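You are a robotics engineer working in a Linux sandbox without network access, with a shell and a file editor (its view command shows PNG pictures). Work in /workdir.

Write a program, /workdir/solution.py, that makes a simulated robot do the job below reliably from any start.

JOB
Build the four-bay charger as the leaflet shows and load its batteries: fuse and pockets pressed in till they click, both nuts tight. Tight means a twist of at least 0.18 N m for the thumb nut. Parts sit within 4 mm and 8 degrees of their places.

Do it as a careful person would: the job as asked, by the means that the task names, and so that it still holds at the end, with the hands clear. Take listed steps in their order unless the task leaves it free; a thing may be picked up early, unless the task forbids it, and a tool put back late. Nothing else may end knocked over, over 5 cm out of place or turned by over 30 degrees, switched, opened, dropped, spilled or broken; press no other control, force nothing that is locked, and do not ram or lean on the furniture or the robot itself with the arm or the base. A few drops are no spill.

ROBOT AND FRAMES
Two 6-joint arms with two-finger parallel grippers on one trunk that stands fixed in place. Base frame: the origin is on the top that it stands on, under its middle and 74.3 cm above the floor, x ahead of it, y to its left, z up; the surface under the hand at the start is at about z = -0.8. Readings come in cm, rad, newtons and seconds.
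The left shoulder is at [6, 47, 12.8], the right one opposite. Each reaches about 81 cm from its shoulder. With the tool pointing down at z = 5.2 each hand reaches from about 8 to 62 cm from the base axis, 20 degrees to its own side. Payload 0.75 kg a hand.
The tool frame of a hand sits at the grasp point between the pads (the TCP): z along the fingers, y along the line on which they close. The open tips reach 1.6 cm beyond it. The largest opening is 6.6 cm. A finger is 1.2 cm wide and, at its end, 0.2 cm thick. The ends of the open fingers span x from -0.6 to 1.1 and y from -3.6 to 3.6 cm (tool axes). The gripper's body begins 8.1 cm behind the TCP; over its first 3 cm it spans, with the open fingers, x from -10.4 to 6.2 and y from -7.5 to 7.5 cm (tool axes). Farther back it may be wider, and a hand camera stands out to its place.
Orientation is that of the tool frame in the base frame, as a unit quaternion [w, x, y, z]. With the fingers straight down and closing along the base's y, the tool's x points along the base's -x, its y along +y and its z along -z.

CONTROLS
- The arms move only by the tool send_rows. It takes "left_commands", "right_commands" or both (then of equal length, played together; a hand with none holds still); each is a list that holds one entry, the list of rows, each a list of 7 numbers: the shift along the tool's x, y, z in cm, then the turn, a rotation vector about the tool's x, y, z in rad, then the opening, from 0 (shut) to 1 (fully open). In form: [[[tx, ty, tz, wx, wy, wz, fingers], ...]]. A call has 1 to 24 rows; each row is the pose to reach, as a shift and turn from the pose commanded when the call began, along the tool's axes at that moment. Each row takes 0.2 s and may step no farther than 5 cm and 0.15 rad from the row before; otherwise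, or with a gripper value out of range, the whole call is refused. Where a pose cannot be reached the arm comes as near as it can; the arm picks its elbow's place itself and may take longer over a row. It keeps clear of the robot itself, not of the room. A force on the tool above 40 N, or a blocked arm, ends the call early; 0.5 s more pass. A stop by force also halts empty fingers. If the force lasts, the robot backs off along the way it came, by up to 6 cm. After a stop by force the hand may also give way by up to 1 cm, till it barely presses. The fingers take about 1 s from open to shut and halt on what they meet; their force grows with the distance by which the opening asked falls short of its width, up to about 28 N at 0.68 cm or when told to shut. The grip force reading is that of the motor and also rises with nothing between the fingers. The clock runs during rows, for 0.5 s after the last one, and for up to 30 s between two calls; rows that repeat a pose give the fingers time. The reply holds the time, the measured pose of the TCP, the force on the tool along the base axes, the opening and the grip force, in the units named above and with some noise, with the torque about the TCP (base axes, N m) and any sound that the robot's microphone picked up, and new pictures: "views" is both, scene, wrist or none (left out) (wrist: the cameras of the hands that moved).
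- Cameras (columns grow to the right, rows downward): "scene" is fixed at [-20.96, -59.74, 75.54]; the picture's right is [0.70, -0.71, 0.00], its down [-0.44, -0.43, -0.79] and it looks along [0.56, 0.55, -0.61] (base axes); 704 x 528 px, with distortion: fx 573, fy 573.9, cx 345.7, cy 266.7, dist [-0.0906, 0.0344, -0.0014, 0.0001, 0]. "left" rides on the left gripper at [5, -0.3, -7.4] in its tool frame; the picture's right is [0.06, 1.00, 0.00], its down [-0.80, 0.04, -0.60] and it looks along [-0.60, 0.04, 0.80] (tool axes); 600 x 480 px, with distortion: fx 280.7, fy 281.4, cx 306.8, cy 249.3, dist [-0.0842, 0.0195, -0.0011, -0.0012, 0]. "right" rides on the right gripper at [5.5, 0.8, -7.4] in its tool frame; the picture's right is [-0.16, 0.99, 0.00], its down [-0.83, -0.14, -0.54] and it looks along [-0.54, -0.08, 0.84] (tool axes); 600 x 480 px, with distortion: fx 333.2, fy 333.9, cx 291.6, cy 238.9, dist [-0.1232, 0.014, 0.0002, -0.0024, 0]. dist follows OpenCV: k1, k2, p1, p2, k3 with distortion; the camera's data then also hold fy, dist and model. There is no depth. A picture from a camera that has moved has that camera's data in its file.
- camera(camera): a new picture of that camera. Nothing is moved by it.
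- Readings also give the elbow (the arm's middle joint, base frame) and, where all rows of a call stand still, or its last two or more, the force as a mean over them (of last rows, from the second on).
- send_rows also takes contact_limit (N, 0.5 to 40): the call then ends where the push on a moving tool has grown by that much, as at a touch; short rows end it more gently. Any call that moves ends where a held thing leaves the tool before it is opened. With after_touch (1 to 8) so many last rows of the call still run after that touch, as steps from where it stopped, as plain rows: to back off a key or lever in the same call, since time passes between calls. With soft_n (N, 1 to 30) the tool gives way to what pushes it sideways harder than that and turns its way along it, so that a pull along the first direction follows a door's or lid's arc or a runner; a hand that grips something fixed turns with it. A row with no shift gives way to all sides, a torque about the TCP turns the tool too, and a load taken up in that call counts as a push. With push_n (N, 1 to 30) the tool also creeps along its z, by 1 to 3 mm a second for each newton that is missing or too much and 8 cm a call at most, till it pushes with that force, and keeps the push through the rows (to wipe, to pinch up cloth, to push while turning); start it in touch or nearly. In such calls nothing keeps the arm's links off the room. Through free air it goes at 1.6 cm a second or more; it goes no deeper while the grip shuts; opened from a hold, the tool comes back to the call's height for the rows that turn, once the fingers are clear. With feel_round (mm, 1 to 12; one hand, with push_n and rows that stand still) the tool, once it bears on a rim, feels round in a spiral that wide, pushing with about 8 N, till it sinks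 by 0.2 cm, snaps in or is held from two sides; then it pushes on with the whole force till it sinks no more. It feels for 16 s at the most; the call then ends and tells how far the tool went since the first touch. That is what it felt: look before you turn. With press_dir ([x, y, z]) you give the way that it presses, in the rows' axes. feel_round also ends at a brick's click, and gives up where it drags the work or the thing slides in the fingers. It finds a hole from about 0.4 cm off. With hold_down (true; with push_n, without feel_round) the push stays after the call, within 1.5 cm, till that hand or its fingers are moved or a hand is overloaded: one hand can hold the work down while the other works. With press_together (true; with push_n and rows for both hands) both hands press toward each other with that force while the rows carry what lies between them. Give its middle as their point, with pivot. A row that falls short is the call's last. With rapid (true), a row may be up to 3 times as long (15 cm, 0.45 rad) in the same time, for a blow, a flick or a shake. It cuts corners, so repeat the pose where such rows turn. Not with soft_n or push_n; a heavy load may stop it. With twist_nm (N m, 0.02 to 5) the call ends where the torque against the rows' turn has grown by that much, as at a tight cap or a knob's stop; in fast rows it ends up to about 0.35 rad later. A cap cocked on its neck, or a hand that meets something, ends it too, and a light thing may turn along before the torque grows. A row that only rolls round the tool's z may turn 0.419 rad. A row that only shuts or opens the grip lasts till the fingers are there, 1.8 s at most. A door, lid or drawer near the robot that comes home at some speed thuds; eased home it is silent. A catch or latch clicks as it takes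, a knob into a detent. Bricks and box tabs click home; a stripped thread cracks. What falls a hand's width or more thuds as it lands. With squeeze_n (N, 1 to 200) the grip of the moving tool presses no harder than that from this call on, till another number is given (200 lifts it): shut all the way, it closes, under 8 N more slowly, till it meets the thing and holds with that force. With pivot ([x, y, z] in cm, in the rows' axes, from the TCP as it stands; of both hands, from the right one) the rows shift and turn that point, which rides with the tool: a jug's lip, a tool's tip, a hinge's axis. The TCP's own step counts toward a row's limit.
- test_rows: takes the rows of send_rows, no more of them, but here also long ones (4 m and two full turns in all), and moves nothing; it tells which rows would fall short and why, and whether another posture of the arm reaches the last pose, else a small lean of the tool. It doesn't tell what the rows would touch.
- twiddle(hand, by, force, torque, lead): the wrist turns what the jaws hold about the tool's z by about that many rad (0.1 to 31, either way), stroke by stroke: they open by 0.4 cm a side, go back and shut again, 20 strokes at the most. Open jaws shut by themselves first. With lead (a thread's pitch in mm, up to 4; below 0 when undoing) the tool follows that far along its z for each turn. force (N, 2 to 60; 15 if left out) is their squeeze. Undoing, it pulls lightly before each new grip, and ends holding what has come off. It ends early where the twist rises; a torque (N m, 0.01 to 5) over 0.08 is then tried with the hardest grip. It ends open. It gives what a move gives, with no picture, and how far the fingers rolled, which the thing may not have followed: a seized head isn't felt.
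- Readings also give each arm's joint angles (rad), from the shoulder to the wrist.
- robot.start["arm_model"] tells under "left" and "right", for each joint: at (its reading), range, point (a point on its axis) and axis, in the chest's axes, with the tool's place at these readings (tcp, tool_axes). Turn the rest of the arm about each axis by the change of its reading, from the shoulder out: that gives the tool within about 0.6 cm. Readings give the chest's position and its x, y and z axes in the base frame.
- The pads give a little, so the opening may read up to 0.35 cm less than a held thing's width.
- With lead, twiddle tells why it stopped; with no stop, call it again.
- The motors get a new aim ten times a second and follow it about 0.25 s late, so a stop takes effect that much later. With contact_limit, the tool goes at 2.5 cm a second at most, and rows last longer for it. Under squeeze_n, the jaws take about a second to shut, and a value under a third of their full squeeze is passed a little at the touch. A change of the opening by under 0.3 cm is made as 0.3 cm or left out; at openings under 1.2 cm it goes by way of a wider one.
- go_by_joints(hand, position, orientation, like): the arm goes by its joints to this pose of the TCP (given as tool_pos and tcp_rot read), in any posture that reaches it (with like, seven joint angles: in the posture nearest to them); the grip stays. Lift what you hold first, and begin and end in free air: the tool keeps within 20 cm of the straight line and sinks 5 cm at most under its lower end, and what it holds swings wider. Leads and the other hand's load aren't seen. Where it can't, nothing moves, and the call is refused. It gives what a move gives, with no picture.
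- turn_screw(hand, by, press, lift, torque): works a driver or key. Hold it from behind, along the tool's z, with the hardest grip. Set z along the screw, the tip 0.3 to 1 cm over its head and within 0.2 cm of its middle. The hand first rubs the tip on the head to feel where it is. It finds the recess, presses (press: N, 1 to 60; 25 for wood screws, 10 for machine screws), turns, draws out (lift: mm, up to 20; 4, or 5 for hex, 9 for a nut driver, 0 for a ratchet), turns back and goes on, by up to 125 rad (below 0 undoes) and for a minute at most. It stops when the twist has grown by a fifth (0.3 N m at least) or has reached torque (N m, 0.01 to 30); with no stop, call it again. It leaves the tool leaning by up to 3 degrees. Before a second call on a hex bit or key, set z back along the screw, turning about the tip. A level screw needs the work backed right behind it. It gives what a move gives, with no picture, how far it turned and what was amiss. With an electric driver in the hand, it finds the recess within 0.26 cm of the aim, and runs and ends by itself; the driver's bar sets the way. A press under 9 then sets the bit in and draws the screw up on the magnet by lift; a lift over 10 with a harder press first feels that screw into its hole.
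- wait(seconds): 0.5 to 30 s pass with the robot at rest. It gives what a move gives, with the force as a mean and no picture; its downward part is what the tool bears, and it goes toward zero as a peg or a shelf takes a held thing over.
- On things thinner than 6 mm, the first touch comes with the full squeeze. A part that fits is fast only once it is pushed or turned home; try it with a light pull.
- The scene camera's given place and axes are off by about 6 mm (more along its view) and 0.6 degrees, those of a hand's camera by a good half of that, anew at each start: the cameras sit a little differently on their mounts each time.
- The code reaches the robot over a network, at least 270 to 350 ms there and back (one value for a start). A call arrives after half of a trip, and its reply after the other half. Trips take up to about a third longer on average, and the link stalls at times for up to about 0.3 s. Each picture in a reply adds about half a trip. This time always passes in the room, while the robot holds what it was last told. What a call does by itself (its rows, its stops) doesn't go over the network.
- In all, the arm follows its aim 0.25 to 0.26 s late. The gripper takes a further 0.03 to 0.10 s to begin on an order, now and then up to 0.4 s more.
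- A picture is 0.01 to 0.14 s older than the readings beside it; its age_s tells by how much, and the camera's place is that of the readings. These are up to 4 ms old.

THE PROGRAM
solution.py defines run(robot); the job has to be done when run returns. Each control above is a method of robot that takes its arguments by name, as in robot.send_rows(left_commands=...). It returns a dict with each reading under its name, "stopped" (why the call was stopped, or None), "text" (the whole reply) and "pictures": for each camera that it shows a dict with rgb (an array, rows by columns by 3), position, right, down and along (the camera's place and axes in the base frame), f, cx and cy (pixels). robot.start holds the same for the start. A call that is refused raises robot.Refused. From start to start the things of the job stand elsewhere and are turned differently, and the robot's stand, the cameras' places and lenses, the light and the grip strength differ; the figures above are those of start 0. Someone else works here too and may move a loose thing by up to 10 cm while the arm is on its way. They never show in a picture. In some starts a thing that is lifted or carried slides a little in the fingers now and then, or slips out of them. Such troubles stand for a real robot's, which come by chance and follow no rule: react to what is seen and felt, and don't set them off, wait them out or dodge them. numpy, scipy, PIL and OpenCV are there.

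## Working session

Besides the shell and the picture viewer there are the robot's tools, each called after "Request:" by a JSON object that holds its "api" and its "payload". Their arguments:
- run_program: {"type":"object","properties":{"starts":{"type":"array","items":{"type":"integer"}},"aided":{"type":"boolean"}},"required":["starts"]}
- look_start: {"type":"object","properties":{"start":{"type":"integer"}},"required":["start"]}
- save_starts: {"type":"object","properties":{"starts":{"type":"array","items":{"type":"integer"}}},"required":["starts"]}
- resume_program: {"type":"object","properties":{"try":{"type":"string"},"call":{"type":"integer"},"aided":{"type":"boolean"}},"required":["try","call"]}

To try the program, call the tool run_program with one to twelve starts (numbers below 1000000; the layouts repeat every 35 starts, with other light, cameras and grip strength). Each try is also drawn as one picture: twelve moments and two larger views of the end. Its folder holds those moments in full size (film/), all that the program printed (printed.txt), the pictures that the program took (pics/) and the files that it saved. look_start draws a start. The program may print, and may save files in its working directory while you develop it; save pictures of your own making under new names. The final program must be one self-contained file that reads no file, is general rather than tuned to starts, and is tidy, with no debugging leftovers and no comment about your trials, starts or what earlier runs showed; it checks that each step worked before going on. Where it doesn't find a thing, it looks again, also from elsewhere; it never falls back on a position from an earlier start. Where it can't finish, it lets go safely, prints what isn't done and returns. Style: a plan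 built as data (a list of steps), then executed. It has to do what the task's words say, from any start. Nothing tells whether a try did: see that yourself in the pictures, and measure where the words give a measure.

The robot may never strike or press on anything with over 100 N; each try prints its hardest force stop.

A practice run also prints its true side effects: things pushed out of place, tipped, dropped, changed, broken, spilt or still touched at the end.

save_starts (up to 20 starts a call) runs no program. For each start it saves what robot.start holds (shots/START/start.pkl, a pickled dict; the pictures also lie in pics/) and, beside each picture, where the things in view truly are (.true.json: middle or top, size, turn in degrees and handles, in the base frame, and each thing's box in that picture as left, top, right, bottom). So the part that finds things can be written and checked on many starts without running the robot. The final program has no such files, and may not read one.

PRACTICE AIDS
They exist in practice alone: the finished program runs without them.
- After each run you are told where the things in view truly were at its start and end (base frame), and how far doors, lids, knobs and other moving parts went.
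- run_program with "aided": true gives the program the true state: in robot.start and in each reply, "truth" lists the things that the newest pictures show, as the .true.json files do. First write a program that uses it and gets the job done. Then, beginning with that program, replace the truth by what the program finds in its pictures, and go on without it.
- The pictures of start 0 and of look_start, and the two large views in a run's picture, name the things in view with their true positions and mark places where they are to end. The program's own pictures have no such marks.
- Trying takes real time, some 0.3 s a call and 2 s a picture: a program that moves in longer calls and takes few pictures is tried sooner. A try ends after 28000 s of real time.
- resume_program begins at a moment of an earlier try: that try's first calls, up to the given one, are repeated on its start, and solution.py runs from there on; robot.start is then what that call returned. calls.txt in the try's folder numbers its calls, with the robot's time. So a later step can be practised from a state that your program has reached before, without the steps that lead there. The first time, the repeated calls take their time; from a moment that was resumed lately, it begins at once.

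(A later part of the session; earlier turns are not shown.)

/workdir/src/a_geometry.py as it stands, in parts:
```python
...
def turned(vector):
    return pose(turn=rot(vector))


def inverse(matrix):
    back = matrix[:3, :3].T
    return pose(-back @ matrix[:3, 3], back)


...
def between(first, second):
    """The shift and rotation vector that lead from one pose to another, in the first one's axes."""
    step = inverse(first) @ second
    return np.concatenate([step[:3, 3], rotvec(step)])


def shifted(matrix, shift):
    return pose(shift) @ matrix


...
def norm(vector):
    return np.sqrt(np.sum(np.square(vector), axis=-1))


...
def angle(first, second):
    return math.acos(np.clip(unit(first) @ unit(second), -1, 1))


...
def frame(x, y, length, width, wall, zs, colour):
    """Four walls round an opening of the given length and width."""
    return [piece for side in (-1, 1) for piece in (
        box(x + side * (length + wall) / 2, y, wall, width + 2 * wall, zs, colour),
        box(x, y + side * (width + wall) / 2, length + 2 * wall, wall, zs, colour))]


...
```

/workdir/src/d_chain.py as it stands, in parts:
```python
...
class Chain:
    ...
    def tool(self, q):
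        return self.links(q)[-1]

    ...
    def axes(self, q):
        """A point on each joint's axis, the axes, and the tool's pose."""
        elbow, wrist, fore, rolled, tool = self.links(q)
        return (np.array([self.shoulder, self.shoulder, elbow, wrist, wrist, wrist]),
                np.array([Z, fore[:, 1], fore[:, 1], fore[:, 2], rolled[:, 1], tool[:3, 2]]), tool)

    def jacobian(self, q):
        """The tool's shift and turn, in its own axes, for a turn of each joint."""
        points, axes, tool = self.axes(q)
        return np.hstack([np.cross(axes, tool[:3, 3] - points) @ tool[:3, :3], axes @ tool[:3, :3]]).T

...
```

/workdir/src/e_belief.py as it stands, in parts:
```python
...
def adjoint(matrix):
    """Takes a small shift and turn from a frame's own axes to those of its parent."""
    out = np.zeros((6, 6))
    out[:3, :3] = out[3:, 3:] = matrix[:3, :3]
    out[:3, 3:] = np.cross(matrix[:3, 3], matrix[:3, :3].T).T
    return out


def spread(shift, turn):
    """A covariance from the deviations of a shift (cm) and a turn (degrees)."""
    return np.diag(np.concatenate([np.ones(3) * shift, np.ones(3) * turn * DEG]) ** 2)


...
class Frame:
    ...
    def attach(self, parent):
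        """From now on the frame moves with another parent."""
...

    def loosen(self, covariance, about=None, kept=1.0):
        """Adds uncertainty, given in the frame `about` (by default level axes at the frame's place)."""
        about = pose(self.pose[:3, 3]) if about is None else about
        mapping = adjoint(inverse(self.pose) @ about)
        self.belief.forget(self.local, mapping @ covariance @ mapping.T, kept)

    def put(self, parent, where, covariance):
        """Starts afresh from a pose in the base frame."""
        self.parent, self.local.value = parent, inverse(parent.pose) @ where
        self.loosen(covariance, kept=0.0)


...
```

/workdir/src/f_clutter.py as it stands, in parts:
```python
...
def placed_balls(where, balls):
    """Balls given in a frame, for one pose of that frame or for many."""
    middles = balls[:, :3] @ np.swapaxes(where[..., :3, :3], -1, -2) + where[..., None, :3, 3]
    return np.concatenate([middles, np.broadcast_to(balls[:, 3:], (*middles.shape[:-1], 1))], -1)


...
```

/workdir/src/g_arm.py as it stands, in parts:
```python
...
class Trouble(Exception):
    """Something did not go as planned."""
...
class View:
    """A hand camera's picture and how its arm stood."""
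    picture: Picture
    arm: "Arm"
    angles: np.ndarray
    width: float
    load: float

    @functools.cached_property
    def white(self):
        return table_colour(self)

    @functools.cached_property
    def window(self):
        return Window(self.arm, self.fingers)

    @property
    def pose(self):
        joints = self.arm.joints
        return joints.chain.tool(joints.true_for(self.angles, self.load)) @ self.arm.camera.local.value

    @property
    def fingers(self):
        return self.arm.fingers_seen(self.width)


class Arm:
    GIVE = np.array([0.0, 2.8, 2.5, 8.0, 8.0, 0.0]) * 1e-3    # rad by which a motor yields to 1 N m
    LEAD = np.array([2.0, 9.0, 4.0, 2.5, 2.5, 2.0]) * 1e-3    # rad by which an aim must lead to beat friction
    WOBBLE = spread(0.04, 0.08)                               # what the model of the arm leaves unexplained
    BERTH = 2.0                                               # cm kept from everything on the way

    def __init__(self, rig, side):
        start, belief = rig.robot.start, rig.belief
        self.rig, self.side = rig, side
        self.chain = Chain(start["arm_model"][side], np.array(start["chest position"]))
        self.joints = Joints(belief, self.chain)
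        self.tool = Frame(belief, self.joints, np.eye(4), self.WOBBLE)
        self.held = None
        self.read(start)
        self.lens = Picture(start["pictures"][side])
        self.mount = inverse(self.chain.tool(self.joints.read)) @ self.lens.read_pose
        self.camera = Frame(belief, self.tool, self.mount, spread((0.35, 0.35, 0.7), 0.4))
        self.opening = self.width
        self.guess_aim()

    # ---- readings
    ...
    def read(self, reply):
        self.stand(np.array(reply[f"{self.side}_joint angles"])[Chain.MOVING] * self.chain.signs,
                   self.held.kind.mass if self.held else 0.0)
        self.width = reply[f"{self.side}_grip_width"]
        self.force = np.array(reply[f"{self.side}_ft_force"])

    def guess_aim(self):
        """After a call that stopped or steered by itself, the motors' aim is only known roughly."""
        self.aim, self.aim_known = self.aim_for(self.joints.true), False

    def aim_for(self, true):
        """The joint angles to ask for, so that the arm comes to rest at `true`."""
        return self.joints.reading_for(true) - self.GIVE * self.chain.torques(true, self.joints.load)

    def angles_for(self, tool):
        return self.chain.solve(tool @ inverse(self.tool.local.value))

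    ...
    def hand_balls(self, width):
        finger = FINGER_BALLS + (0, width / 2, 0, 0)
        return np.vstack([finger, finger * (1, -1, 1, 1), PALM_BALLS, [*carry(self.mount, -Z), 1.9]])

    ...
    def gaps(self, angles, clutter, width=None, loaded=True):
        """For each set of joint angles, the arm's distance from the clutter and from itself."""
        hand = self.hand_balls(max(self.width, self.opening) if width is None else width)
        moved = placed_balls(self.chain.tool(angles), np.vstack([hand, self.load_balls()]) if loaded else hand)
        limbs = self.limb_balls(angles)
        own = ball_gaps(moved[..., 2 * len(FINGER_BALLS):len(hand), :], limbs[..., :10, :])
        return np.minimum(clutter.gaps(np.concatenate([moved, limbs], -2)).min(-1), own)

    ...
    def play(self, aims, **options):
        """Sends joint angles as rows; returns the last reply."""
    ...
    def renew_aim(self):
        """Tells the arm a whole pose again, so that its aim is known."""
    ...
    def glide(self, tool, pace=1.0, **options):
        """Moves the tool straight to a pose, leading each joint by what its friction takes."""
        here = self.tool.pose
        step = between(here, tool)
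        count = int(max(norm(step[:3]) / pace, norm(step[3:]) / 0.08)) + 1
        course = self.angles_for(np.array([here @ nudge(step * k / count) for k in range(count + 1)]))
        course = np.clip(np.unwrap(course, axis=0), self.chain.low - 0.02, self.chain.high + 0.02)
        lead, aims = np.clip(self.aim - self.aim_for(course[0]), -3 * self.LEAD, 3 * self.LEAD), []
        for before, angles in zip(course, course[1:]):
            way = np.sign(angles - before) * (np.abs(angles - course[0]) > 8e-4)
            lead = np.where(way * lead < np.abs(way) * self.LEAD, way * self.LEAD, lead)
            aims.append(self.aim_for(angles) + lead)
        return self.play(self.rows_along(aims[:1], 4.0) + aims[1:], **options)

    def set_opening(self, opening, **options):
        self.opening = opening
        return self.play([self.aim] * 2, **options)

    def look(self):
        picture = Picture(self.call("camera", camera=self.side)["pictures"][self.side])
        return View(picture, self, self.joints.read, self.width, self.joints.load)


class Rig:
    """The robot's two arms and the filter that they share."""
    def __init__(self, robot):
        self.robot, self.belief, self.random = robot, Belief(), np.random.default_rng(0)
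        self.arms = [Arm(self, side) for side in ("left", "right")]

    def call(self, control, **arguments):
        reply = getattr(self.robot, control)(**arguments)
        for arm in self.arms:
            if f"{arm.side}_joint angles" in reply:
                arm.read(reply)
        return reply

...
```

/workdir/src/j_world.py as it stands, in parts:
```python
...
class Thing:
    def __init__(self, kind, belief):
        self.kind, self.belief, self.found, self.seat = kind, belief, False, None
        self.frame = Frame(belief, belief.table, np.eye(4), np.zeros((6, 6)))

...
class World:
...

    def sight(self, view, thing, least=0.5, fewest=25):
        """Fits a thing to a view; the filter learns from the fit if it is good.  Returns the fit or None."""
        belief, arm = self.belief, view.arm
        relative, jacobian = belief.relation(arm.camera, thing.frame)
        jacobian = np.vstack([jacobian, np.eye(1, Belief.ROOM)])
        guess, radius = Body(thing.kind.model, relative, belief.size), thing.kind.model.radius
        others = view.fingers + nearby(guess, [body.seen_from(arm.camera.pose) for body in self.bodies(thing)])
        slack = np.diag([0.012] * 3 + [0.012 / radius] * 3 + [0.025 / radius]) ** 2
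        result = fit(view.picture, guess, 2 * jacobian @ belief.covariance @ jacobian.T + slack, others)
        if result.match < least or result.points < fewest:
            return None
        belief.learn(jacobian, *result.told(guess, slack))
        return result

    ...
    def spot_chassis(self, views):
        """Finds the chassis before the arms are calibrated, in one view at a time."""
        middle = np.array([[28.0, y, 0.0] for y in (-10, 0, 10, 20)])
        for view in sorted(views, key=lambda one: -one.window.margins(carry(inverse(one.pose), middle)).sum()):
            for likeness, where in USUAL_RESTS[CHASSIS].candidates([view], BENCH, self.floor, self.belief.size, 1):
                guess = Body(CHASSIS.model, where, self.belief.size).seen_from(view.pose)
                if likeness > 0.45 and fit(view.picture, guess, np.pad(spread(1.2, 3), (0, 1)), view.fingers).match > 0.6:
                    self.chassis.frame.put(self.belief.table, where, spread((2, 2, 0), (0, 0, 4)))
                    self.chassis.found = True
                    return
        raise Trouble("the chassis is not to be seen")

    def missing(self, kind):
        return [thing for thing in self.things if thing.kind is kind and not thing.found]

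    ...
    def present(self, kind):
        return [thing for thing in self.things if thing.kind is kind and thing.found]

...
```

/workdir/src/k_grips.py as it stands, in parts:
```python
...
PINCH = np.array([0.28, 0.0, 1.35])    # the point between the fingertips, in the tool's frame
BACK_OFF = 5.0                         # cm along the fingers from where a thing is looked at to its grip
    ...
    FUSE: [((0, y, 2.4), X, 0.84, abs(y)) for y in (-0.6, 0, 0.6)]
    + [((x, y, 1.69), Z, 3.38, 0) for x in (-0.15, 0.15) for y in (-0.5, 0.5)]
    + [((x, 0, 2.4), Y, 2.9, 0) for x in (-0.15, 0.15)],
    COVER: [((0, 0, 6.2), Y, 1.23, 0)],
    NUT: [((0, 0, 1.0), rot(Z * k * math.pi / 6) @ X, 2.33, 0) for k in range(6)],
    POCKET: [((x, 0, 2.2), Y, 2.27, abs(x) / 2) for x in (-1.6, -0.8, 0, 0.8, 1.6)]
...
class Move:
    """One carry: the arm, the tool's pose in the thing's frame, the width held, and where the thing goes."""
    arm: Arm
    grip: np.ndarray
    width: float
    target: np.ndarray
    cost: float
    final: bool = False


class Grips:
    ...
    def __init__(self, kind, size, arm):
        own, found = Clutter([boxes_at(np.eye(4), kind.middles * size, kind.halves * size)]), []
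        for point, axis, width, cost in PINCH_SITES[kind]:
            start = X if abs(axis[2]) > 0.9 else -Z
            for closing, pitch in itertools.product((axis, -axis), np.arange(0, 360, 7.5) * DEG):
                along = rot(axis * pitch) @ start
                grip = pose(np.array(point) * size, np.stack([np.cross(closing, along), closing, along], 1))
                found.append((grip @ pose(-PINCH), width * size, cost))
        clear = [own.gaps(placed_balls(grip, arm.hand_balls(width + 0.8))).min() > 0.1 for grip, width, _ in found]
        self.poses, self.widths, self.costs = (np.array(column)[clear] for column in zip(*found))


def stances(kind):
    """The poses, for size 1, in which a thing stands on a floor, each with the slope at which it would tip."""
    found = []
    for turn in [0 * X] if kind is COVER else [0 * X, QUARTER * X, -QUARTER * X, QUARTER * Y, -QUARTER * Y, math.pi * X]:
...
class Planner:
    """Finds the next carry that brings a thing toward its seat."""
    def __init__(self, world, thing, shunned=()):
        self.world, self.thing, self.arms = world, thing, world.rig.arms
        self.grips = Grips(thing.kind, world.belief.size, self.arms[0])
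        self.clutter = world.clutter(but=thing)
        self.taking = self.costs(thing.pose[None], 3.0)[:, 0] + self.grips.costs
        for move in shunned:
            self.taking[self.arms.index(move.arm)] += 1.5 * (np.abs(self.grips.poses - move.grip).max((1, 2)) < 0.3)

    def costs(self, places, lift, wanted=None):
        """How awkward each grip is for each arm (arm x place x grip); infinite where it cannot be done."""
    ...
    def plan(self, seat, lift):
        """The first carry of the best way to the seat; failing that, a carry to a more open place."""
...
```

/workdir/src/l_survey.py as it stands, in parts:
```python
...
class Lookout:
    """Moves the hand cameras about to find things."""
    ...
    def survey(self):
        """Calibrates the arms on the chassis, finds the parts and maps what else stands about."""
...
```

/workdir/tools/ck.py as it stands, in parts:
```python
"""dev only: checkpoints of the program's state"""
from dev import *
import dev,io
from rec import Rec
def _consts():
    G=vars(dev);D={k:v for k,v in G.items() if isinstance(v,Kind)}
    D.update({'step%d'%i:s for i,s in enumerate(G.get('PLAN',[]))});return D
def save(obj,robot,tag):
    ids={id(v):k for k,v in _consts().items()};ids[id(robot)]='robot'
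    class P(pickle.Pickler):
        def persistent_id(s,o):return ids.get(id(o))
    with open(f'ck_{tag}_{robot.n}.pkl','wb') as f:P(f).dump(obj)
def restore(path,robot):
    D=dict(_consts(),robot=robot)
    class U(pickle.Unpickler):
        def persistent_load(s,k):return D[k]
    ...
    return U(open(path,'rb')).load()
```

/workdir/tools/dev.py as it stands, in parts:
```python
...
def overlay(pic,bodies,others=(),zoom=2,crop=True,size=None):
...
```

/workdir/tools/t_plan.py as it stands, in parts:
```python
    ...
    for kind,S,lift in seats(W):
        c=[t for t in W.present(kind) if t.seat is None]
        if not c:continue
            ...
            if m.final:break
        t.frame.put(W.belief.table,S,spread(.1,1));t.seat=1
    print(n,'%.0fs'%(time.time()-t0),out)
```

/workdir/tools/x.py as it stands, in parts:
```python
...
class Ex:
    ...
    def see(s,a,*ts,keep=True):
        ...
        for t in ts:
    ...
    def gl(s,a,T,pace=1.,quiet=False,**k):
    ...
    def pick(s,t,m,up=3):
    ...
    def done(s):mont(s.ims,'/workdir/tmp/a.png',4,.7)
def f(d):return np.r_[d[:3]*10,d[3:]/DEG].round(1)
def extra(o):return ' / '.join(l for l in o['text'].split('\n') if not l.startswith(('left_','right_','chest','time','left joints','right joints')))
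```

```bash
cd /workdir
python - <<'EOF'
import re
s=open('src/g_arm.py').read()
s=s.replace('''    LEAD = np.array([2.0, 9.0, 4.0, 2.5, 2.5, 2.0]) * 1e-3    # rad by which an aim must lead to beat friction
''','''    LEAD = np.array([2.5, 2.0, 2.0, 2.5, 3.0, 3.0]) * 1e-3    # rad by which an aim must lead to beat friction
    DRAG = 1.4e-3                                             # and how much more for each N m borne
    SHAKE = np.array([8, 0, 20, 12, 12, 12]) * 1e-3           # rad of a shake that frees all joints but the shoulder
''')
s=s.replace('''        self.opening = self.width
        self.guess_aim()
''','''        self.opening, self.trim = self.width, np.zeros(6)
        self.guess_aim()
''')
s=s.replace('''    def angles_for(self, tool):''','''    @property
    def friction(self):
        return self.LEAD + self.DRAG * np.abs(self.joints.torques)

    def angles_for(self, tool):''')
s=s.replace('''        lead, aims = np.clip(self.aim - self.aim_for(course[0]), -3 * self.LEAD, 3 * self.LEAD), []
''','''        lead, aims = np.clip(self.aim - self.aim_for(course[0]), -1.5 * self.friction, 1.5 * self.friction), []
''')
s=s.replace('''np.abs(way) * self.LEAD, way * self.LEAD, lead)''','''np.abs(way) * self.friction, way * self.friction, lead)''')
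s=s.replace('''    def set_opening(self''','''    def shifts(self, angles, point):
        """How a point of the tool moves in the base frame with each joint: 3 x 6."""
        return self.chain.tool(angles)[:3, :3] @ (adjoint(pose(-point)) @ self.chain.jacobian(angles))[:3]

    def poised(self, tool, point, height):
        """The joint angles from which the shoulder alone lowers the point by `height` and the tool into its pose."""
        angles = self.angles_for(tool)
        angles[1] += height / self.shifts(angles, point)[2, 1]
        return angles

    def astray(self, goal, point):
        """By how much (cm) the point would pass beside its goal if the shoulder alone went on."""
        shifts, miss = self.shifts(goal, point), goal - self.joints.true
        way = shifts @ miss
        twist = (self.chain.axes(goal)[1].T @ miss)[2]
        return math.hypot(norm(way - shifts[:, 1] * way[2] / shifts[2, 1]), 2 * twist)

    def settle(self, goal, point, tolerance):
        """Lets the joints swing out about the goal, where friction would hold them short of it."""
        for count in range(10):
            if self.astray(goal, point) < tolerance * (1 + 0.1 * count):
                break
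            aim = self.aim_for(goal) + self.trim
            self.play([aim - share * self.SHAKE for share in (1, -0.8, 0.64, -0.5, 0.4, -0.3, 0.2, -0.1, 0)])
            self.trim += (goal - self.joints.true) * (self.SHAKE > 0) / (1.5 + 0.5 * count)

    def dip(self, point, depth):
        """Lowers the point by the shoulder alone, so that the other joints keep their places."""
        start = self.aim.copy()
        start[1] = max(start[1], self.aim_for(self.joints.true)[1] + self.friction[1])
        end = start.copy()
        end[1] -= depth / self.shifts(self.joints.true, point)[2, 1]
        return self.play(list(np.linspace(start, end, int(depth / 0.25) + 2)))

    def push(self, force, **options):
        """Creeps straight down till the tool presses with that force, then relaxes."""
        reply = self.play([self.aim] * 6, push_n=force, press_dir=(-self.tool.pose[2, :3]).tolist(), **options)
        self.renew_aim()
        return reply

    def set_opening(self''')
open('src/g_arm.py','w').write(s)
EOF
cat > solution.py <<'EOF'
import os;os.environ['OMP_NUM_THREADS']='1'
import sys;sys.path.insert(0,'/workdir/tools')
from x import *
def run(robot):
    E=Ex(robot,'011_start16/ck_survey_93.pkl');W=E.W;B=E.B
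    for a in E.rig.arms:a.trim=np.zeros(6)
    t=min(W.present(CARD),key=lambda t:t.pose[1,3]);local=pose(np.array([*CARD_SEATS[1],PLATE])*B.size)
    m=Planner(W,t).plan(W.chassis.pose@local,3);a=m.arm;local=inverse(W.chassis.pose)@m.target
    E.pick(t,m)
    goal=lambda h:shifted(W.chassis.pose@local,(0,0,h))@inverse(t.frame.local.value)
    part=lambda:f(between(W.chassis.pose@local,t.pose))
    tip=lambda:t.frame.local.value[:3,3]
    for i in range(8):
        local[0,3]=CARD_SEATS[i%4][0]*B.size
        print('trial',i)
        E.L.go(a,a.angles_for(goal(3.5)));E.see(a,t,W.chassis,keep=False)
        g=a.poised(goal(1),tip(),.9);a.glide(a.chain.tool(g),.5);print('  glid',part(),round(a.astray(g,tip()),3))
        for k in range(2):
            n=E.robot.n;g=a.poised(goal(1),tip(),.9);a.settle(g,tip(),.04);print('  settled',E.robot.n-n,part(),round(a.astray(g,tip()),3),(a.trim*1e3).round())
            if k==0:E.see(a,t,W.chassis)
        a.dip(tip(),part()[2]/10-.6);print('  dip',part(),a.force)
        if part()[2]>8.5:a.dip(tip(),.3);print('  dip',part(),a.force)
        if part()[2]>8.5:
            t0=E.robot.last['time'];o=a.push(8,feel_round=3);print('  feel',part(),a.force,round(o['time']-t0,1),extra(o)[:70],a.aim_known,round(E.robot.last['time']-o['time'],1))
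        else:
            a.glide(goal(-.2),.3);print('  down',part(),a.force)
        E.gl(a,shifted(a.tool.pose,3.5*Z),1)
        W.chassis.frame.loosen(spread((.1,.1,0),(0,0,.5)));t.frame.loosen(spread(.05,1),a.tool.pose@pose(PINCH))
    E.done()
EOF
```

```text
(no output)
```

Request:
{"api": "resume_program", "payload": {"try": "011_start16", "call": 93}}

```text
start 16: the program ran to its end; ended at 449 s after 115 calls; force stops 0; side effects: gang card3 is still touched; picture: runs/015_start16/film.png
truly, at the start (base frame, cm): charger chassis middle [31.4, 1.1, 3.4], turned -95.0 degrees; power supply middle [13.4, -22.6, 1.3], turned 176.0 degrees; circuit card middle [46.4, -5.3, 2.2], turned 98.0 degrees; circuit card middle [46.4, -8.6, 2.2], turned 90.0 degrees; circuit card middle [47.2, -10.7, 2.2], turned 95.0 degrees; circuit card middle [47.5, -14.4, 2.2], turned 95.0 degrees; cooling fan middle [29.8, -33.9, 1.6], turned 114.0 degrees; capacitor middle [11.9, -14.1, 1.4], turned 17.0 degrees; charger cover middle [46.2, 27.6, 3.5], turned -89.0 degrees; training pack middle [36.0, -29.1, 4.0], turned 98.0 degrees; training pack middle [40.8, -28.5, 4.0], turned 98.0 degrees; training pack middle [45.5, -27.8, 4.0], turned 98.0 degrees; training pack middle [50.2, -27.2, 4.0], turned 98.0 degrees; fuse middle [27.1, -17.4, 0.0], turned -165.0 degrees; thumb nut middle [45.6, 6.8, 0.4], turned 158.0 degrees; thumb nut middle [29.3, -29.3, 0.4], turned 137.0 degrees
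truly, at the end (base frame, cm): charger chassis middle [31.4, 1.1, 3.4], turned -95.0 degrees; power supply middle [13.4, -22.6, 1.3], turned 176.0 degrees; circuit card middle [46.4, -5.3, 2.2], turned 98.0 degrees; circuit card middle [46.4, -8.6, 2.2], turned 90.0 degrees; circuit card middle [47.2, -10.7, 2.2], turned 95.0 degrees; circuit card middle [27.5, -2.3, 5.8], turned 86.0 degrees; cooling fan middle [29.8, -33.9, 1.6], turned 114.0 degrees; capacitor middle [11.9, -14.1, 1.4], turned 17.0 degrees; charger cover middle [46.2, 27.6, 3.5], turned -89.0 degrees; training pack middle [36.0, -29.1, 4.0], turned 98.0 degrees; training pack middle [40.8, -28.5, 4.0], turned 98.0 degrees; training pack middle [45.5, -27.8, 4.0], turned 98.0 degrees; training pack middle [50.2, -27.2, 4.0], turned 98.0 degrees; fuse middle [27.1, -17.4, 0.0], turned -165.0 degrees; thumb nut middle [45.6, 6.8, 0.4], turned 158.0 degrees; thumb nut middle [29.3, -29.3, 0.4], turned 137.0 degrees
7 -2.9  9.2]
  glide [ 0.  -0.7  2.2  0.   0.   0.3] [-0.5  0.1 -3.8]  
trial 4
  see card (0.62, 447, 0.1) [-0.  -0.   0.  -0.1  0.1 -0.1] chassis (0.69, 641, 1.4) [ 1.1 -0.2  0.   0.   0.   0.2]
  glid [ 2.8 -0.7 17.7 -0.5 -0.8  0.1] 0.144
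  settled 4 [ 0.3 -0.2 13.4 -0.1 -0.4  0.1] 0.024 [ 0.  0.  7.  1. -3.  2.]
  see card (0.64, 405, 1.0) [ 0.1  0.   0.   0.1 -0.2  0.1] chassis (0.65, 633, 0.9) [ 0.  -0.1  0.  -0.  -0.  -0. ]
  settled 0 [ 0.5 -0.3 13.8 -0.1 -0.6  0.2] 0.027 [ 0.  0.  7.  1. -3.  2.]
  dip [-0.6  0.2  6.7  0.2  0.   0.2] [ -3.6 -11.3  -0.6]
  down [ 0.2 -0.7 -0.6  0.  -0.1 -0.5] [ 0.3 -1.2  3.5]
  glide [-0.1 -0.7 -1.   0.1  0.3 -0.3] [ -5.1 -12.8  -2. ]  
trial 5
  see card (0.65, 389, 0.3) [ 0.2  0.   0.   0.1 -0.2 -0.2] chassis (0.66, 526, 0.9) [-0.3  0.9 -0.  -0.  -0.  -0.1]
  glid [ 1.5 -1.9 18.7 -0.4 -0.8  0.1] 0.132
  settled 2 [ 1.4 -0.6 18.2 -0.4 -0.7 -0. ] 0.02 [ 0.  0.  6.  2. -3. -0.]
  see card (0.59, 408, 0.6) [-0.1  0.  -0.  -0.   0.1  0.1] chassis (0.65, 633, 1.4) [-0.  -0.3  0.   0.   0.   0. ]
  settled 2 [ 1.1 -0.4 17.1 -0.2 -0.6 -0. ] 0.033 [ 1.  0.  5.  3. -1. -0.]
  dip [-0.3  1.1  4.9  0.2  0.4 -0. ] [-3.8 -8.  -0.3]
  down [ 0.6  0.5 -1.2 -0.2  0.2 -0.3] [ 1.2  3.6 11.1]
  glide [ 0.9 -0.4  2.4 -0.  -0.  -0. ] [ 0.3  1.6 -2.9]  
trial 6
  see card (0.62, 434, 0.3) [-0.2 -0.1 -0.  -0.2  0.4 -0.1] chassis (0.65, 527, 1.2) [-0.6 -0.2  0.  -0.  -0.  -0. ]
  glid [ 2.4 -0.7 19.1 -0.1 -1.  -0.1] 0.056
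  settled 1 [ 2.1 -0.6 18.9 -0.2 -1.1  0.1] 0.028 [2. 0. 3. 0. 2. 2.]
  see card (0.65, 422, 0.3) [ 0.   0.   0.   0.  -0.1  0. ] chassis (0.66, 618, 1.5) [ 0.4 -0.  -0.  -0.  -0.  -0. ]
  settled 5 [ 2.2 -0.8 19.2 -0.3 -1.1 -0.1] 0.055 [ 1.  0.  5. -0.  0.  2.]
  dip [-1.1 -0.2  7.1  0.   0.4 -0. ] [-2.4 -2.7  2.4]
  down [ 0.2 -0.5 -1.   0.1  0.3 -0.4] [-1.2  0.  12.4]
  glide [-0.5 -1.2  2.8  0.  -0.2  0.1] [ 0.8  1.7 -3.6]  
trial 7
  see card (0.65, 416, 0.2) [-0.1 -0.1  0.  -0.2  0.2  0.1] chassis (0.66, 637, 0.9) [-0.8  0.   0.   0.   0.   0. ]
  glid [ 2.6 -1.4 19.5 -0.5 -1.  -0.2] 0.087
  settled 1 [ 2.3 -0.8 19.9 -0.4 -1.   0. ] 0.02 [ 1.  0.  7.  0. -1.  2.]
  see card (0.62, 431, 0.4) [ 0.1  0.   0.   0.  -0.1 -0. ] chassis (0.65, 608, 1.3) [ 0.2 -0.  -0.   0.   0.   0. ]
  settled 5 [ 2.  -0.6 19.8 -0.3 -0.9  0.1] 0.008 [1. 0. 4. 0. 2. 2.]
  dip [-0.5  0.3  5.   0.2  0.5  0.1] [-1.6 -3.3  1. ]
  down [-0.5 -0.7 -0.7 -0.1  0.4 -0.3] [-1.  -1.2  2.9]
  glide [-0.8 -0.   2.7 -0.2 -0.2 -0.2] [ 0.4  1.3 -3.8]
```

```bash
cd /workdir && head -52 runs/015_start16/printed.txt | cut -c1-170
```

```text
  see card (0.69, 221, 1.5) [-0.4  1.6 -0.3 -0.2 -0.6  0.8]
  glide [ 0.5 -0.4 -0.6 -0.   0.2 -0.1] [0.9 2.3 2.8]  
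shut 0.72 0.83 
  see card (0.63, 399, 0.4) [ 0.7  0.1 -0.1 -0.5 -0.9 -0.6]
trial 0
  see card (0.63, 397, 0.8) [-0.1  0.  -0.   0.   0.2  0. ] chassis (0.7, 628, 4.0) [0.3 0.2 0.  0.  0.  0. ]
  glid [ 1.1  0.  17.5 -0.2 -0.4  0.5] 0.016
  settled 3 [ 2.2 -0.9 22.3 -0.2 -1.  -0. ] 0.043 [-0.  0.  7.  1. -0. -0.]
  see card (0.62, 392, 0.8) [-0.1  0.  -0.   0.   0.1 -0. ] chassis (0.69, 602, 2.9) [0.2 0.  0.  0.  0.  0. ]
  settled 4 [-1.3  0.3  9.6  0.1  0.   0.1] 0.048 [-0.  0.  9.  0. -2.  2.]
  dip [-1.3  1.5  4.6  0.2  0.4  0.1] [ -4.3 -11.9  -0.3]
  down [ 0.3 -0.1  0.6 -0.2 -0.  -0.3] [ 0.1  2.6 10.3]
  glide [ 1.5 -0.2 -0.   0.   0.1  0.2] [-3.6 -8.9 -2.1]  
trial 1
  see card (0.63, 397, 0.6) [-0.5  0.   0.  -0.   0.8 -0.2] chassis (0.66, 523, 1.1) [ 0.2 -0.5  0.   0.   0.   0.1]
  glid [ 2.8 -0.6 20.6 -0.3 -1.1 -0.1] 0.076
  settled 3 [ 1.6 -0.4 18.9 -0.1 -1.  -0.1] 0.022 [ 2.  0.  4. -1.  2.  2.]
  see card (0.64, 422, 0.3) [ 0.  0. -0. -0.  0.  0.] chassis (0.65, 639, 1.6) [ 0.4  0.1 -0.  -0.  -0.  -0.1]
  settled 2 [ 1.1 -0.4 16.9 -0.2 -0.8 -0.1] 0.008 [ 1.  0.  7. -0.  1.  2.]
  dip [-0.8 -0.3  8.  -0.   0.  -0.2] [-2.6 -5.1  1.5]
  down [ 0.4  0.1 -0.5 -0.1  0.1 -0.2] [0.2 1.3 6.1]
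  glide [ 0.4  0.1  3.1 -0.1 -0.2 -0. ] [ 0.4  1.6 -3.1]  
trial 2
  see card (0.65, 420, 0.2) [ 0.1 -0.1 -0.  -0.2 -0.2  0. ] chassis (0.66, 543, 0.6) [-0.4  0.1 -0.  -0.  -0.  -0. ]
  glid [ 3.2 -0.5 18.6 -0.4 -0.9  0.3] 0.138
  settled 8 [ 0.9 -0.4 15.8 -0.1 -0.7  0.1] 0.031 [-0.  0.  3.  1.  0.  1.]
  see card (0.61, 405, 0.4) [ 0.   0.1 -0.   0.1 -0.1  0. ] chassis (0.64, 638, 0.9) [ 0.1 -0.1  0.   0.   0.   0. ]
  settled 0 [ 1.1 -0.6 16.1 -0.1 -0.7  0.1] 0.024 [-0.  0.  3.  1.  0.  1.]
  dip [-0.2 -0.6  7.8  0.1  0.1  0.1] [-2.5 -4.8  1. ]
  down [ 1.   0.2 -0.4 -0.2  0.  -0.1] [ 1.   0.9 13. ]
  glide [ 0.7  0.2  3.  -0.2 -0.1  0.2] [ 0.   0.4 -3.4]  
trial 3
  see card (0.62, 446, 0.4) [-0.2 -0.1 -0.  -0.3  0.3 -0.2] chassis (0.66, 633, 0.9) [-0.5 -0.2  0.  -0.  -0.  -0.1]
  glid [ 2.8 -1.2 19.4 -0.2 -1.1  0. ] 0.089
  settled 6 [ 2.  -0.2 18.2 -0.2 -1.  -0. ] 0.039 [0. 0. 3. 1. 3. 0.]
  see card (0.64, 422, 0.5) [ 0.   0.  -0.   0.1 -0.1  0.1] chassis (0.64, 641, 1.9) [-0.1  0.3 -0.  -0.  -0.  -0. ]
  settled 3 [ 2.1 -1.  18.2 -0.2 -1.2 -0. ] 0.033 [1. 0. 4. 0. 3. 0.]
  dip [-0.9  0.   6.5  0.2  0.2 -0. ] [-2.7 -5.7  1.2]
  down [ 0.2 -0.2 -1.2 -0.   0.2 -0.3] [-1.7 -2.9  9.2]
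  glide [ 0.  -0.7  2.2  0.   0.   0.3] [-0.5  0.1 -3.8]  
trial 4
  see card (0.62, 447, 0.1) [-0.  -0.   0.  -0.1  0.1 -0.1] chassis (0.69, 641, 1.4) [ 1.1 -0.2  0.   0.   0.   0.2]
  glid [ 2.8 -0.7 17.7 -0.5 -0.8  0.1] 0.144
  settled 4 [ 0.3 -0.2 13.4 -0.1 -0.4  0.1] 0.024 [ 0.  0.  7.  1. -3.  2.]
  see card (0.64, 405, 1.0) [ 0.1  0.   0.   0.1 -0.2  0.1] chassis (0.65, 633, 0.9) [ 0.  -0.1  0.  -0.  -0.  -0. ]
  settled 0 [ 0.5 -0.3 13.8 -0.1 -0.6  0.2] 0.027 [ 0.  0.  7.  1. -3.  2.]
  dip [-0.6  0.2  6.7  0.2  0.   0.2] [ -3.6 -11.3  -0.6]
  down [ 0.2 -0.7 -0.6  0.  -0.1 -0.5] [ 0.3 -1.2  3.5]
  glide [-0.1 -0.7 -1.   0.1  0.3 -0.3] [ -5.1 -12.8  -2. ]  
trial 5
  see card (0.65, 389, 0.3) [ 0.2  0.   0.   0.1 -0.2 -0.2] chassis (0.66, 526, 0.9) [-0.3  0.9 -0.  -0.  -0.  -0.1]
  glid [ 1.5 -1.9 18.7 -0.4 -0.8  0.1] 0.132
```

```bash
cd /workdir && python - <<'EOF'
s=open('src/e_belief.py').read()
s=s.replace('''    def loosen(self''','''    def relabel(self, turn):
        """Gives the frame other axes, for a thing that looks the same turned."""
        mapping, covariance, index = adjoint(inverse(turn)), self.belief.covariance, self.local.index
        covariance[index] = mapping @ covariance[index]
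        covariance[:, index] = covariance[:, index] @ mapping.T
        self.local.value = self.local.value @ turn

    def loosen(self''')
open('src/e_belief.py','w').write(s)

s=open('src/k_grips.py').read()
s=s.replace("for x in (-0.15, 0.15) for y in (-0.5, 0.5)]","for x in (-0.3, 0.3) for y in (-0.5, 0.5)]").replace("for x in (-0.15, 0.15)],","for x in (-0.3, 0.3)],")
s=s.replace("NUT: [((0, 0, 1.0),","NUT: [((0, 0, 0.8),")
s=s.replace('''    """One carry: the arm, the tool's pose in the thing's frame, the width held, and where the thing goes."""
    arm: Arm
    grip: np.ndarray
    width: float
    target: np.ndarray
    cost: float
    final: bool = False
''','''    """One carry: the arm, the tool's pose in the thing's frame, the width held, and where the thing goes."""
    arm: Arm
    grip: np.ndarray
    width: float
    target: np.ndarray
    cost: float
    final: bool
''')
s=s.replace('''found.append((grip @ pose(-PINCH), width * size, cost))''','''found.append((grip @ pose(-PINCH * (kind is not NUT, 1, 1)), width * size, cost))''')
s=s.replace('''(np.array(column)[clear] for column in zip(*found))
''','''(np.array(column)[clear] for column in zip(*found))

    def add(self, grip, width):
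        self.poses = np.concatenate([self.poses, [grip]])
        self.widths, self.costs = np.append(self.widths, width), np.append(self.costs, np.inf)
''')
s=s.replace('''        self.taking = self.costs(thing.pose[None], 3.0)[:, 0] + self.grips.costs
        for move in shunned:
            self.taking[self.arms.index(move.arm)] += 1.5 * (np.abs(self.grips.poses - move.grip).max((1, 2)) < 0.3)
''','''        holders = np.array([arm.held is thing for arm in self.arms])
        if holders.any():
            self.grips.add(inverse(thing.frame.local.value), self.arms[holders.argmax()].width)
            self.taking = np.where(holders[:, None] & np.isinf(self.grips.costs), 0.0, np.inf)
        else:
            self.taking = self.costs(thing.pose[None], 3.0)[:, 0] + self.grips.costs
        for move in shunned:
            self.taking[self.arms.index(move.arm)] += 1.5 * (np.abs(self.grips.poses - move.grip).max((1, 2)) < 0.3)
''')
open('src/k_grips.py','w').write(s)

s=open('src/j_world.py').read()
s=s.replace("self.kind, self.belief, self.found, self.seat = kind, belief, False, None","self.kind, self.belief = kind, belief\n        self.found = self.fast = self.fitted = False")
s=s.replace("def sight(self, view, thing, least=0.5,","def sight(self, view, thing, least=0.42,")
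s=s.replace('''    def missing(self''','''    def lose(self, thing):
        """The thing is not where it was thought to be; that place is kept as a hint."""
        thing.frame.attach(self.belief.table)
        thing.found = False

    def missing(self''')
open('src/j_world.py','w').write(s)

s=open('src/g_arm.py').read()
s=s.replace('''        self.arms = [Arm(self, side) for side in ("left", "right")]
''','''        self.arms, self.clicks = [Arm(self, side) for side in ("left", "right")], 0
''')
s=s.replace('''        reply = getattr(self.robot, control)(**arguments)
''','''        reply = getattr(self.robot, control)(**arguments)
        self.clicks += "click" in reply.get("text", "")
''')
open('src/g_arm.py','w').write(s)
EOF
cat > src/m_work.py <<'EOF'
# --------------------------------------------------------------------------
# The plan, and fitting one part
# --------------------------------------------------------------------------

@dataclass(frozen=True)
class Step:
    """One part: its kind, what it goes onto, its seat there, the seat's depth, and how it is made fast."""
    kind: Kind
    base: Kind
    seat: tuple
    depth: float
    fastening: str = "lower"
    approach: float = 2.5    # cm above the rim from which it comes straight down


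PLAN = [
    *(Step(CARD, CHASSIS, (*seat, PLATE), 0.97) for seat in CARD_SEATS),
    Step(SUPPLY, CHASSIS, (*SUPPLY_SEAT, PLATE), 0.76),
    Step(CAPACITOR, CHASSIS, (*CAPACITOR_SEAT, PLATE), 0.89),
    Step(FAN, CHASSIS, (*FAN_SEAT, PLATE), 0.96),
    Step(FUSE, CHASSIS, (*FUSE_SEAT, PLATE), 1.17, "press"),
    Step(COVER, CHASSIS, (0, 0, PLATE), 1.3, approach=7.5),
    *(Step(NUT, CHASSIS, (*stud, PLATE + COVER_TOP), 1.7, "screw") for stud in STUDS),
    *(Step(POCKET, COVER, (*bay, COVER_TOP - POCKET_FOOT), POCKET_FOOT, "press") for bay in BAYS),
    *(Step(PACK, COVER, (*bay, COVER_TOP - POCKET_FOOT + POCKET_FLOOR), 2.43) for bay in BAYS),
]


class Fitting:
    """Carries out one step of the plan."""

    CARRIES = 12
    SLIDE = spread((0.2, 0.05, 0.2), (1, 4, 1))     # how a held thing may have slid in the fingers
    NUDGE = spread((0.15, 0.15, 0), (0, 0, 0.7))    # how the work may have slid on the bench

    def __init__(self, lookout, step):
        self.lookout, self.world, self.rig, self.step = lookout, lookout.world, lookout.rig, step
        self.base = self.world.chassis if step.base is CHASSIS else self.world.cover
        self.thing = self.move = self.arm = None
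        self.shunned = []

    # ---- where things are

    @property
    def seat(self):
        return self.base.pose @ pose(np.array(self.step.seat) * self.rig.belief.size)

    @property
    def rim(self):
        return self.step.depth * self.rig.belief.size

    @property
    def target(self):
        return self.seat if self.move.final else self.move.target

    @property
    def height(self):
        return self.thing.pose[2, 3] - self.target[2, 3]

    @property
    def foot(self):
        """The middle of the held thing's underside, in the tool's frame."""
        return self.thing.frame.local.value[:3, 3]

    @property
    def entered(self):
        offset = between(self.seat, self.thing.pose)
        return norm(offset[:2]) < 0.6 and -1 < offset[2] < self.rim - 0.17

    def above(self, height):
        """The tool's pose at which the held thing is so far above its target."""
        return shifted(self.target, height * Z) @ inverse(self.thing.frame.local.value)

    def opening_at(self, tool):
        """The opening that leaves the fingers most room between the thing and its neighbours."""
        clutter = self.world.clutter(but=self.thing)
        openings = np.minimum(self.move.width + np.array([2.0, 1.6, 1.2, 0.9, 0.7]), FULL_OPENING)
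        return max(openings, key=lambda opening: round(min(
            (opening - self.move.width) / 2, clutter.gaps(placed_balls(tool, self.arm.hand_balls(opening))).min()), 1))

    def look_at_load(self, slid=1.0):
        view = self.arm.look()
        for wider in (slid, 9):
            self.thing.frame.loosen(wider * self.SLIDE, self.arm.tool.pose @ pose(PINCH))
            if self.world.sight(view, self.thing):
                return view
        raise Trouble("it is not to be seen in the fingers")

    def look_at_work(self, view):
        seen = [self.world.sight(view, thing) for thing in (self.world.cover, self.world.chassis) if thing.fitted]
        if not any(seen) and self.step.kind is not COVER:
            raise Trouble("the work is not where it was")

    # ---- the parts of a carry

    def grasp(self):
        arm, thing, move = self.arm, self.thing, self.move
        arm.opening = self.opening_at(thing.pose @ move.grip)
        self.lookout.go(arm, arm.angles_for(thing.pose @ move.grip @ pose(-BACK_OFF * Z)))
        if not self.world.sight(arm.look(), thing):
            self.world.lose(thing)
            raise Trouble("it is not where it was")
        tool = thing.pose @ move.grip
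        arm.glide(tool @ pose(-BACK_OFF / 2 * Z))
        arm.glide(tool, 0.5)
        short = arm.tool.pose[2, 3] - tool[2, 3]
        if short > 0.12:
            arm.dip(PINCH, short)
        arm.set_opening(0)
        if abs(arm.width + 0.1 - move.width) > 0.2 + 0.06 * move.width:
            arm.set_opening(self.opening_at(tool))
            self.world.lose(thing)
            raise Trouble("the fingers did not get hold of it")
        thing.frame.attach(arm.tool)
        thing.frame.loosen(spread(0.15, 3), arm.tool.pose @ pose(PINCH))
        arm.held = thing

    def lift(self):
        self.arm.glide(shifted(self.arm.tool.pose, 3 * Z), 0.5)
        self.look_at_load()

    def set_down(self):
        arm = self.arm
        self.lookout.go(arm, arm.angles_for(self.above(3)))
        self.look_at_load()
        arm.glide(self.above(1.2), 0.5)
        arm.glide(self.above(0), 0.3)
        arm.dip(self.foot, max(self.height, 0) + 0.1)
        self.release(self.rig.belief.table)
        self.thing.frame.put(self.rig.belief.table, self.target, spread((0.25, 0.25, 0.05), (0.5, 0.5, 3)))

    def insert(self):
        """Lines the thing up over its seat and brings it past the rim."""
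        arm = self.arm
        self.lookout.go(arm, arm.angles_for(self.above(self.rim + self.step.approach)))
        self.look_at_work(self.look_at_load())

        def poise():
            return arm.poised(self.above(self.rim), self.foot, 1.0)

        arm.glide(arm.chain.tool(poise()), 0.5)
        arm.settle(poise(), self.foot, 0.08)
        self.look_at_work(self.look_at_load(0.1))
        arm.settle(poise(), self.foot, 0.04)
        arm.dip(self.foot, max(self.height - self.rim, 0) + 0.4)
        if not self.entered:
            arm.dip(self.foot, 0.3)
        if not self.entered:
            arm.push(8, feel_round=3)
        self.world.chassis.frame.loosen(self.NUDGE)
        if not self.entered:
            raise Trouble("it came down on the rim")

    def lower(self):
        self.arm.glide(self.above(-0.15), 0.3)
        if self.height > 0.2:
            self.arm.dip(self.foot, 0.4)
        if self.height > 0.2:
            self.arm.push(10, feel_round=3)
        self.thing.fast = True

    def press(self):
        raise Trouble("todo")

    def screw(self):
        raise Trouble("todo")

    def release(self, support):
        arm = self.arm
        self.thing.frame.attach(support)
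        arm.held, arm.joints.load = None, 0.0
        arm.play([arm.aim_for(arm.joints.true)])
        arm.set_opening(self.opening_at(arm.tool.pose))
        arm.glide(arm.tool.pose @ pose(-BACK_OFF * Z))

    def check(self):
        """Looks whether the thing sits in its seat."""
        view = self.arm.look()
        self.thing.frame.loosen(spread((0.1, 0.1, 0.2), 6 / self.thing.kind.model.radius))
        self.look_at_work(view)
        if not self.world.sight(view, self.thing):
            self.world.lose(self.thing)
            raise Trouble("it is not to be seen in its seat")
        offset = between(self.seat, self.thing.pose)
        if norm(offset[:3]) > 0.3 or norm(offset[3:5]) > 7 * DEG or not self.thing.fast:
            raise Trouble("it is not home yet")
        self.thing.fitted = True

    # ---- the whole step

    def choose(self):
        """The part that is easiest to bring to the seat, and its next carry."""
        lift, options = self.rim + self.step.approach, []
        loose = [thing for thing in self.world.present(self.step.kind) if not thing.fitted]
        for thing in [self.thing] if self.thing in loose else loose:
            try:
                options.append((Planner(self.world, thing, self.shunned).plan(self.seat, lift), thing))
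            except Trouble:
                continue
        if not options:
            raise Trouble("no grip brings it to its seat" if loose else "it is not to be found")
        self.move, self.thing = min(options, key=lambda option: option[0].cost)
        self.arm = self.move.arm
        if self.move.final:
            twin = inverse(self.move.target) @ self.seat
            self.thing.frame.relabel(twin)
            self.move.grip = inverse(twin) @ self.move.grip

    def carry(self):
        self.choose()
        if not self.arm.held:
            self.grasp()
            if not (self.move.final and self.entered):
                self.lift()
        if not self.move.final:
            self.set_down()
            return
        if not self.entered:
            self.insert()
        getattr(self, self.step.fastening)()
        self.release(self.base.frame)
        self.check()

    def recover(self):
        raise Trouble("todo")

    def run(self):
        for _ in range(self.CARRIES):
            try:
                self.carry()
            except Trouble as trouble:
                print(f"The {self.step.kind.name}: {trouble}.")
                self.recover()
            if self.thing and self.thing.fitted:
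                return
        raise Trouble(f"the {self.step.kind.name} could not be fitted")


EOF
cat > tools/trace.py <<'EOF'
"""dev only: logging hooks and a driver with checkpoints"""
from x import *
import dev,traceback
IMS=[];ROB=[None];LOG=open('log.txt','w')
def log(*a):print('%4d'%ROB[0].n,*a,file=LOG,flush=True)
dev.print=lambda *a:(log('!!',*a),print(ROB[0].n,*a))
def hook(cls,name,after=None,before=None):
    g=getattr(cls,name)
    def w(s,*a,**k):
        b=before(s,*a,**k) if before else None
        r=g(s,*a,**k)
        if after:after(s,r,b,*a,**k)
        return r
    setattr(cls,name,w)
LAST=[None];_fit=dev.fit
def fit2(*a,**k):LAST[0]=_fit(*a,**k);return LAST[0]
dev.fit=fit2
def a_sight(s,r,b,view,t,*a):
    if not s.terrain:return
    F=LAST[0];log('   sight',t.kind.name,'ok' if r else 'FAIL','%.2f n%d s%.1f'%(F.match,F.points,F.strain),f(between(b,t.frame.local.value)))
    cv2.imwrite('o_%04d_%s.jpg'%(ROB[0].n,t.kind.name[:4]),overlay(view.picture,[F.body],view.fingers,1,False))
hook(World,'sight',a_sight,lambda s,v,t,*a:t.frame.local.value)
def part(s):return '%s F%s w%.2f'%(f(between(s.target,s.thing.pose)),s.arm.force.round().astype(int),s.arm.width)
tl=lambda P:round(angle(P[:3,2],-Z)/DEG)
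hook(Fitting,'choose',lambda s,r,b:log('CARRY',s.step.kind.name,s.arm.side,'final' if s.move.final else 'via %s'%s.move.target[:2,3].round(),'from',s.thing.pose[:2,3].round(),'tilt',tl(s.thing.pose@s.move.grip),tl(s.target@s.move.grip),'w%.2f cost %.1f'%(s.move.width,s.move.cost)))
hook(Fitting,'grasp',lambda s,r,b:log('  grasp',f(between(s.thing.pose@s.move.grip,s.arm.tool.pose)),'w%.2f'%s.arm.width))
for n in('insert','lower','press','screw','check'):hook(Fitting,n,lambda s,r,b,n=n:log('  '+n,part(s)))
hook(Fitting,'release',None,lambda s,*a:log('  release',part(s)))
CUR=[None]
def cur():return part(CUR[0]) if CUR[0] and CUR[0].arm and CUR[0].arm.held else ''
hook(Arm,'dip',lambda s,r,b,p,d:log('   dip %.2f'%d,cur()))
hook(Arm,'settle',lambda s,r,b,g,p,t:log('   settle',ROB[0].n-b,'%.3f'%s.astray(g,p)),lambda s,*a:ROB[0].n)
hook(Arm,'push',lambda s,r,b,*a,**k:log('   push',a,k,cur()))
def a_call(s,r,b,c,**k):
    e=extra(r) if c!='camera' else ''
    if e:log('   >>',c,e)
hook(Rig,'call',a_call)
def begin(robot,ck=None):
    R=ROB[0]=Rec(robot)
    if ck:
        L,k=restore(glob.glob('/workdir/runs/'+ck+'_*.pkl')[0],R)
    else:
        L,k=Lookout(World(Rig(R))),0;L.survey();save((L,0),R,'0');log('size %.3f missing'%L.rig.belief.size,[t.kind.name for t in L.world.things if not t.found])
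    return R,L,k
def drive(robot,ck=None,until=99):
    t0=time.process_time();R,L,k=begin(robot,ck)
    for i in range(k,min(len(PLAN),until)):
        log('STEP',i);CUR[0]=Fitting(L,PLAN[i])
        try:CUR[0].run()
        except Trouble as e:print('GAVE UP at step',i,e);break
        except Exception:traceback.print_exc(-3,sys.stdout);break
        save((L,i+1),R,str(i+1))
    else:print('DONE')
    print('cpu %.0f'%(time.process_time()-t0))
EOF
mv tools/trace.py tools/tr.py
python - <<'EOF'
s=open('/workdir/src/j_world.py').read()
s=s.replace("self.chassis.found = True","self.chassis.found = self.chassis.fitted = True")
open('/workdir/src/j_world.py','w').write(s)
s=open('/workdir/tools/t_plan.py').read()
s=s.replace("t.seat is None","not t.fitted").replace("t.seat=1","t.fitted=True")
open('/workdir/tools/t_plan.py','w').write(s)
EOF
cat > solution.py <<'EOF'
import os;os.environ['OMP_NUM_THREADS']='1'
import sys;sys.path.insert(0,'/workdir/tools')
import tr
def run(robot):tr.drive(robot)
EOF
cd tools && OMP_NUM_THREADS=1 python t_plan.py 0 1 2 3 4 5 7 8; df -h /workdir | tail -1; du -sh /workdir
```

```text
0 11s  |card l1>0:3 |card l0>0:3 |card l1>0:4 |card l1>0:3 |powe r0>0:6 l0>0:3 |capa l15>15:3 |fan l0>0:3 |fuse FAIL |cove l0>0:3 |nut r22>23:8 l0>0:3 |nut FAIL |pock l38>52:11 l52>38:5 |pock l23>68:13 l52>37:6 |pock l23>68:13 l53>38:6 |pock FAIL |pack r0>0:7 l0>0:3 |pack l38>37:6 |pack l16>15:4 |pack l31>30:5
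1 10s  |card l0>0:3 |card l8>8:4 |card l1>0:3 |card l1>0:3 |powe r15>15:4 |capa r0>0:3 |fan r7>8:3 |fuse FAIL |cove l0>0:3 |nut r23>23:5 |nut FAIL |pock l45>45:11 l60>30:6 |pock l45>45:12 l60>30:6 |pock l30>60:13 l52>37:7 |pock l44>45:11 l60>30:6 |pack r30>30:6 |pack r15>15:4 |pack r15>15:4 |pack r1>0:3
2 7s  |card r15>15:4 |card r22>22:4 |card l22>22:5 |card l8>7:4 |powe l0>0:3 |capa r1>0:3 |fan r1>0:3 |fuse FAIL |cove l8>7:4 |nut FAIL |nut FAIL |pock r36>53:12 r52>38:6 |pock l37>53:12 l60>30:6 |pock l22>68:13 l52>37:6 |pock FAIL |pack r15>15:4 |pack r8>8:3 |pack r0>0:3 |pack r1>0:3
3 12s  |card l8>8:3 |card l0>0:3 |card l16>15:4 |card l23>23:5 |powe l7>8:4 |capa r1>0:3 |fan l0>0:3 |fuse r0>0:24 r45>45:12 r53>38:6 |cove l0>0:3 |nut l1>0:3 |nut r1>0:3 |pock l29>60:13 l52>38:6 |pock l30>60:12 l53>38:6 |pock l44>45:12 l60>30:6 |pock l37>52:12 l60>30:6 |pack r0>0:7 l0>0:3 |pack r22>22:4 |pack r16>15:4 |pack r8>7:3
4 8s  |card r8>8:4 |card r7>7:4 |card l9>7:4 |card l7>7:4 |powe l1>0:3 |capa r7>7:4 |fan r8>8:4 |fuse FAIL |cove l0>0:3 |nut FAIL |nut r14>15:4 |pock l30>60:13 l52>37:6 |pock r0>0:26 r37>52:12 r60>30:6 |pock l38>53:12 l52>37:6 |pock l22>67:13 l52>37:6 |pack r0>0:3 |pack r1>0:3 |pack r7>8:3 |pack r15>15:4
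5 10s  |card l7>7:3 |card l8>7:4 |card l7>7:4 |card l7>7:4 |powe l0>0:3 |capa r14>15:4 |fan r1>0:3 |fuse r0>0:26 r38>53:12 r45>45:6 |cove l1>0:4 |nut FAIL |nut FAIL |pock l22>67:13 l53>37:6 |pock l0>0:26 r45>45:12 r60>30:6 |pock l1>0:26 l23>67:13 l53>37:6 |pock l29>60:13 l53>37:6 |pack r15>15:4 |pack r7>8:3 |pack r0>0:3 |pack r1>0:3
7 11s  |card l1>0:3 |card l0>0:3 |card l1>0:4 |card l0>0:3 |powe l7>8:4 |capa l1>0:3 |fan r15>15:5 |fuse FAIL |cove l0>0:3 |nut FAIL |nut FAIL |pock l0>0:25 l30>60:12 l45>45:6 |pock l1>0:24 r38>52:12 r52>37:6 |pock l21>67:14 l60>30:6 |pock l1>0:25 r22>68:13 r52>37:6 |pack r45>45:7 |pack r30>30:6 |pack r30>30:5 |pack r15>15:4
8 10s  |card l15>15:8 r0>0:3 |card l16>15:5 |card l7>8:4 |card r15>15:4 |powe l0>0:3 |capa r1>0:3 |fan r0>0:3 |fuse FAIL |cove l7>7:4 |nut r8>7:3 |nut r1>0:4 |pock r1>0:26 r45>45:12 r60>30:7 |pock l0>0:25 l30>60:12 l53>37:6 |pock l38>52:11 l53>37:6 |pock l38>53:12 l53>37:6 |pack r1>0:3 |pack r1>0:3 |pack r1>0:3 |pack r0>0:3
/dev/vda        252G  3.4G   78G   5% /
2.0G	/workdir
```

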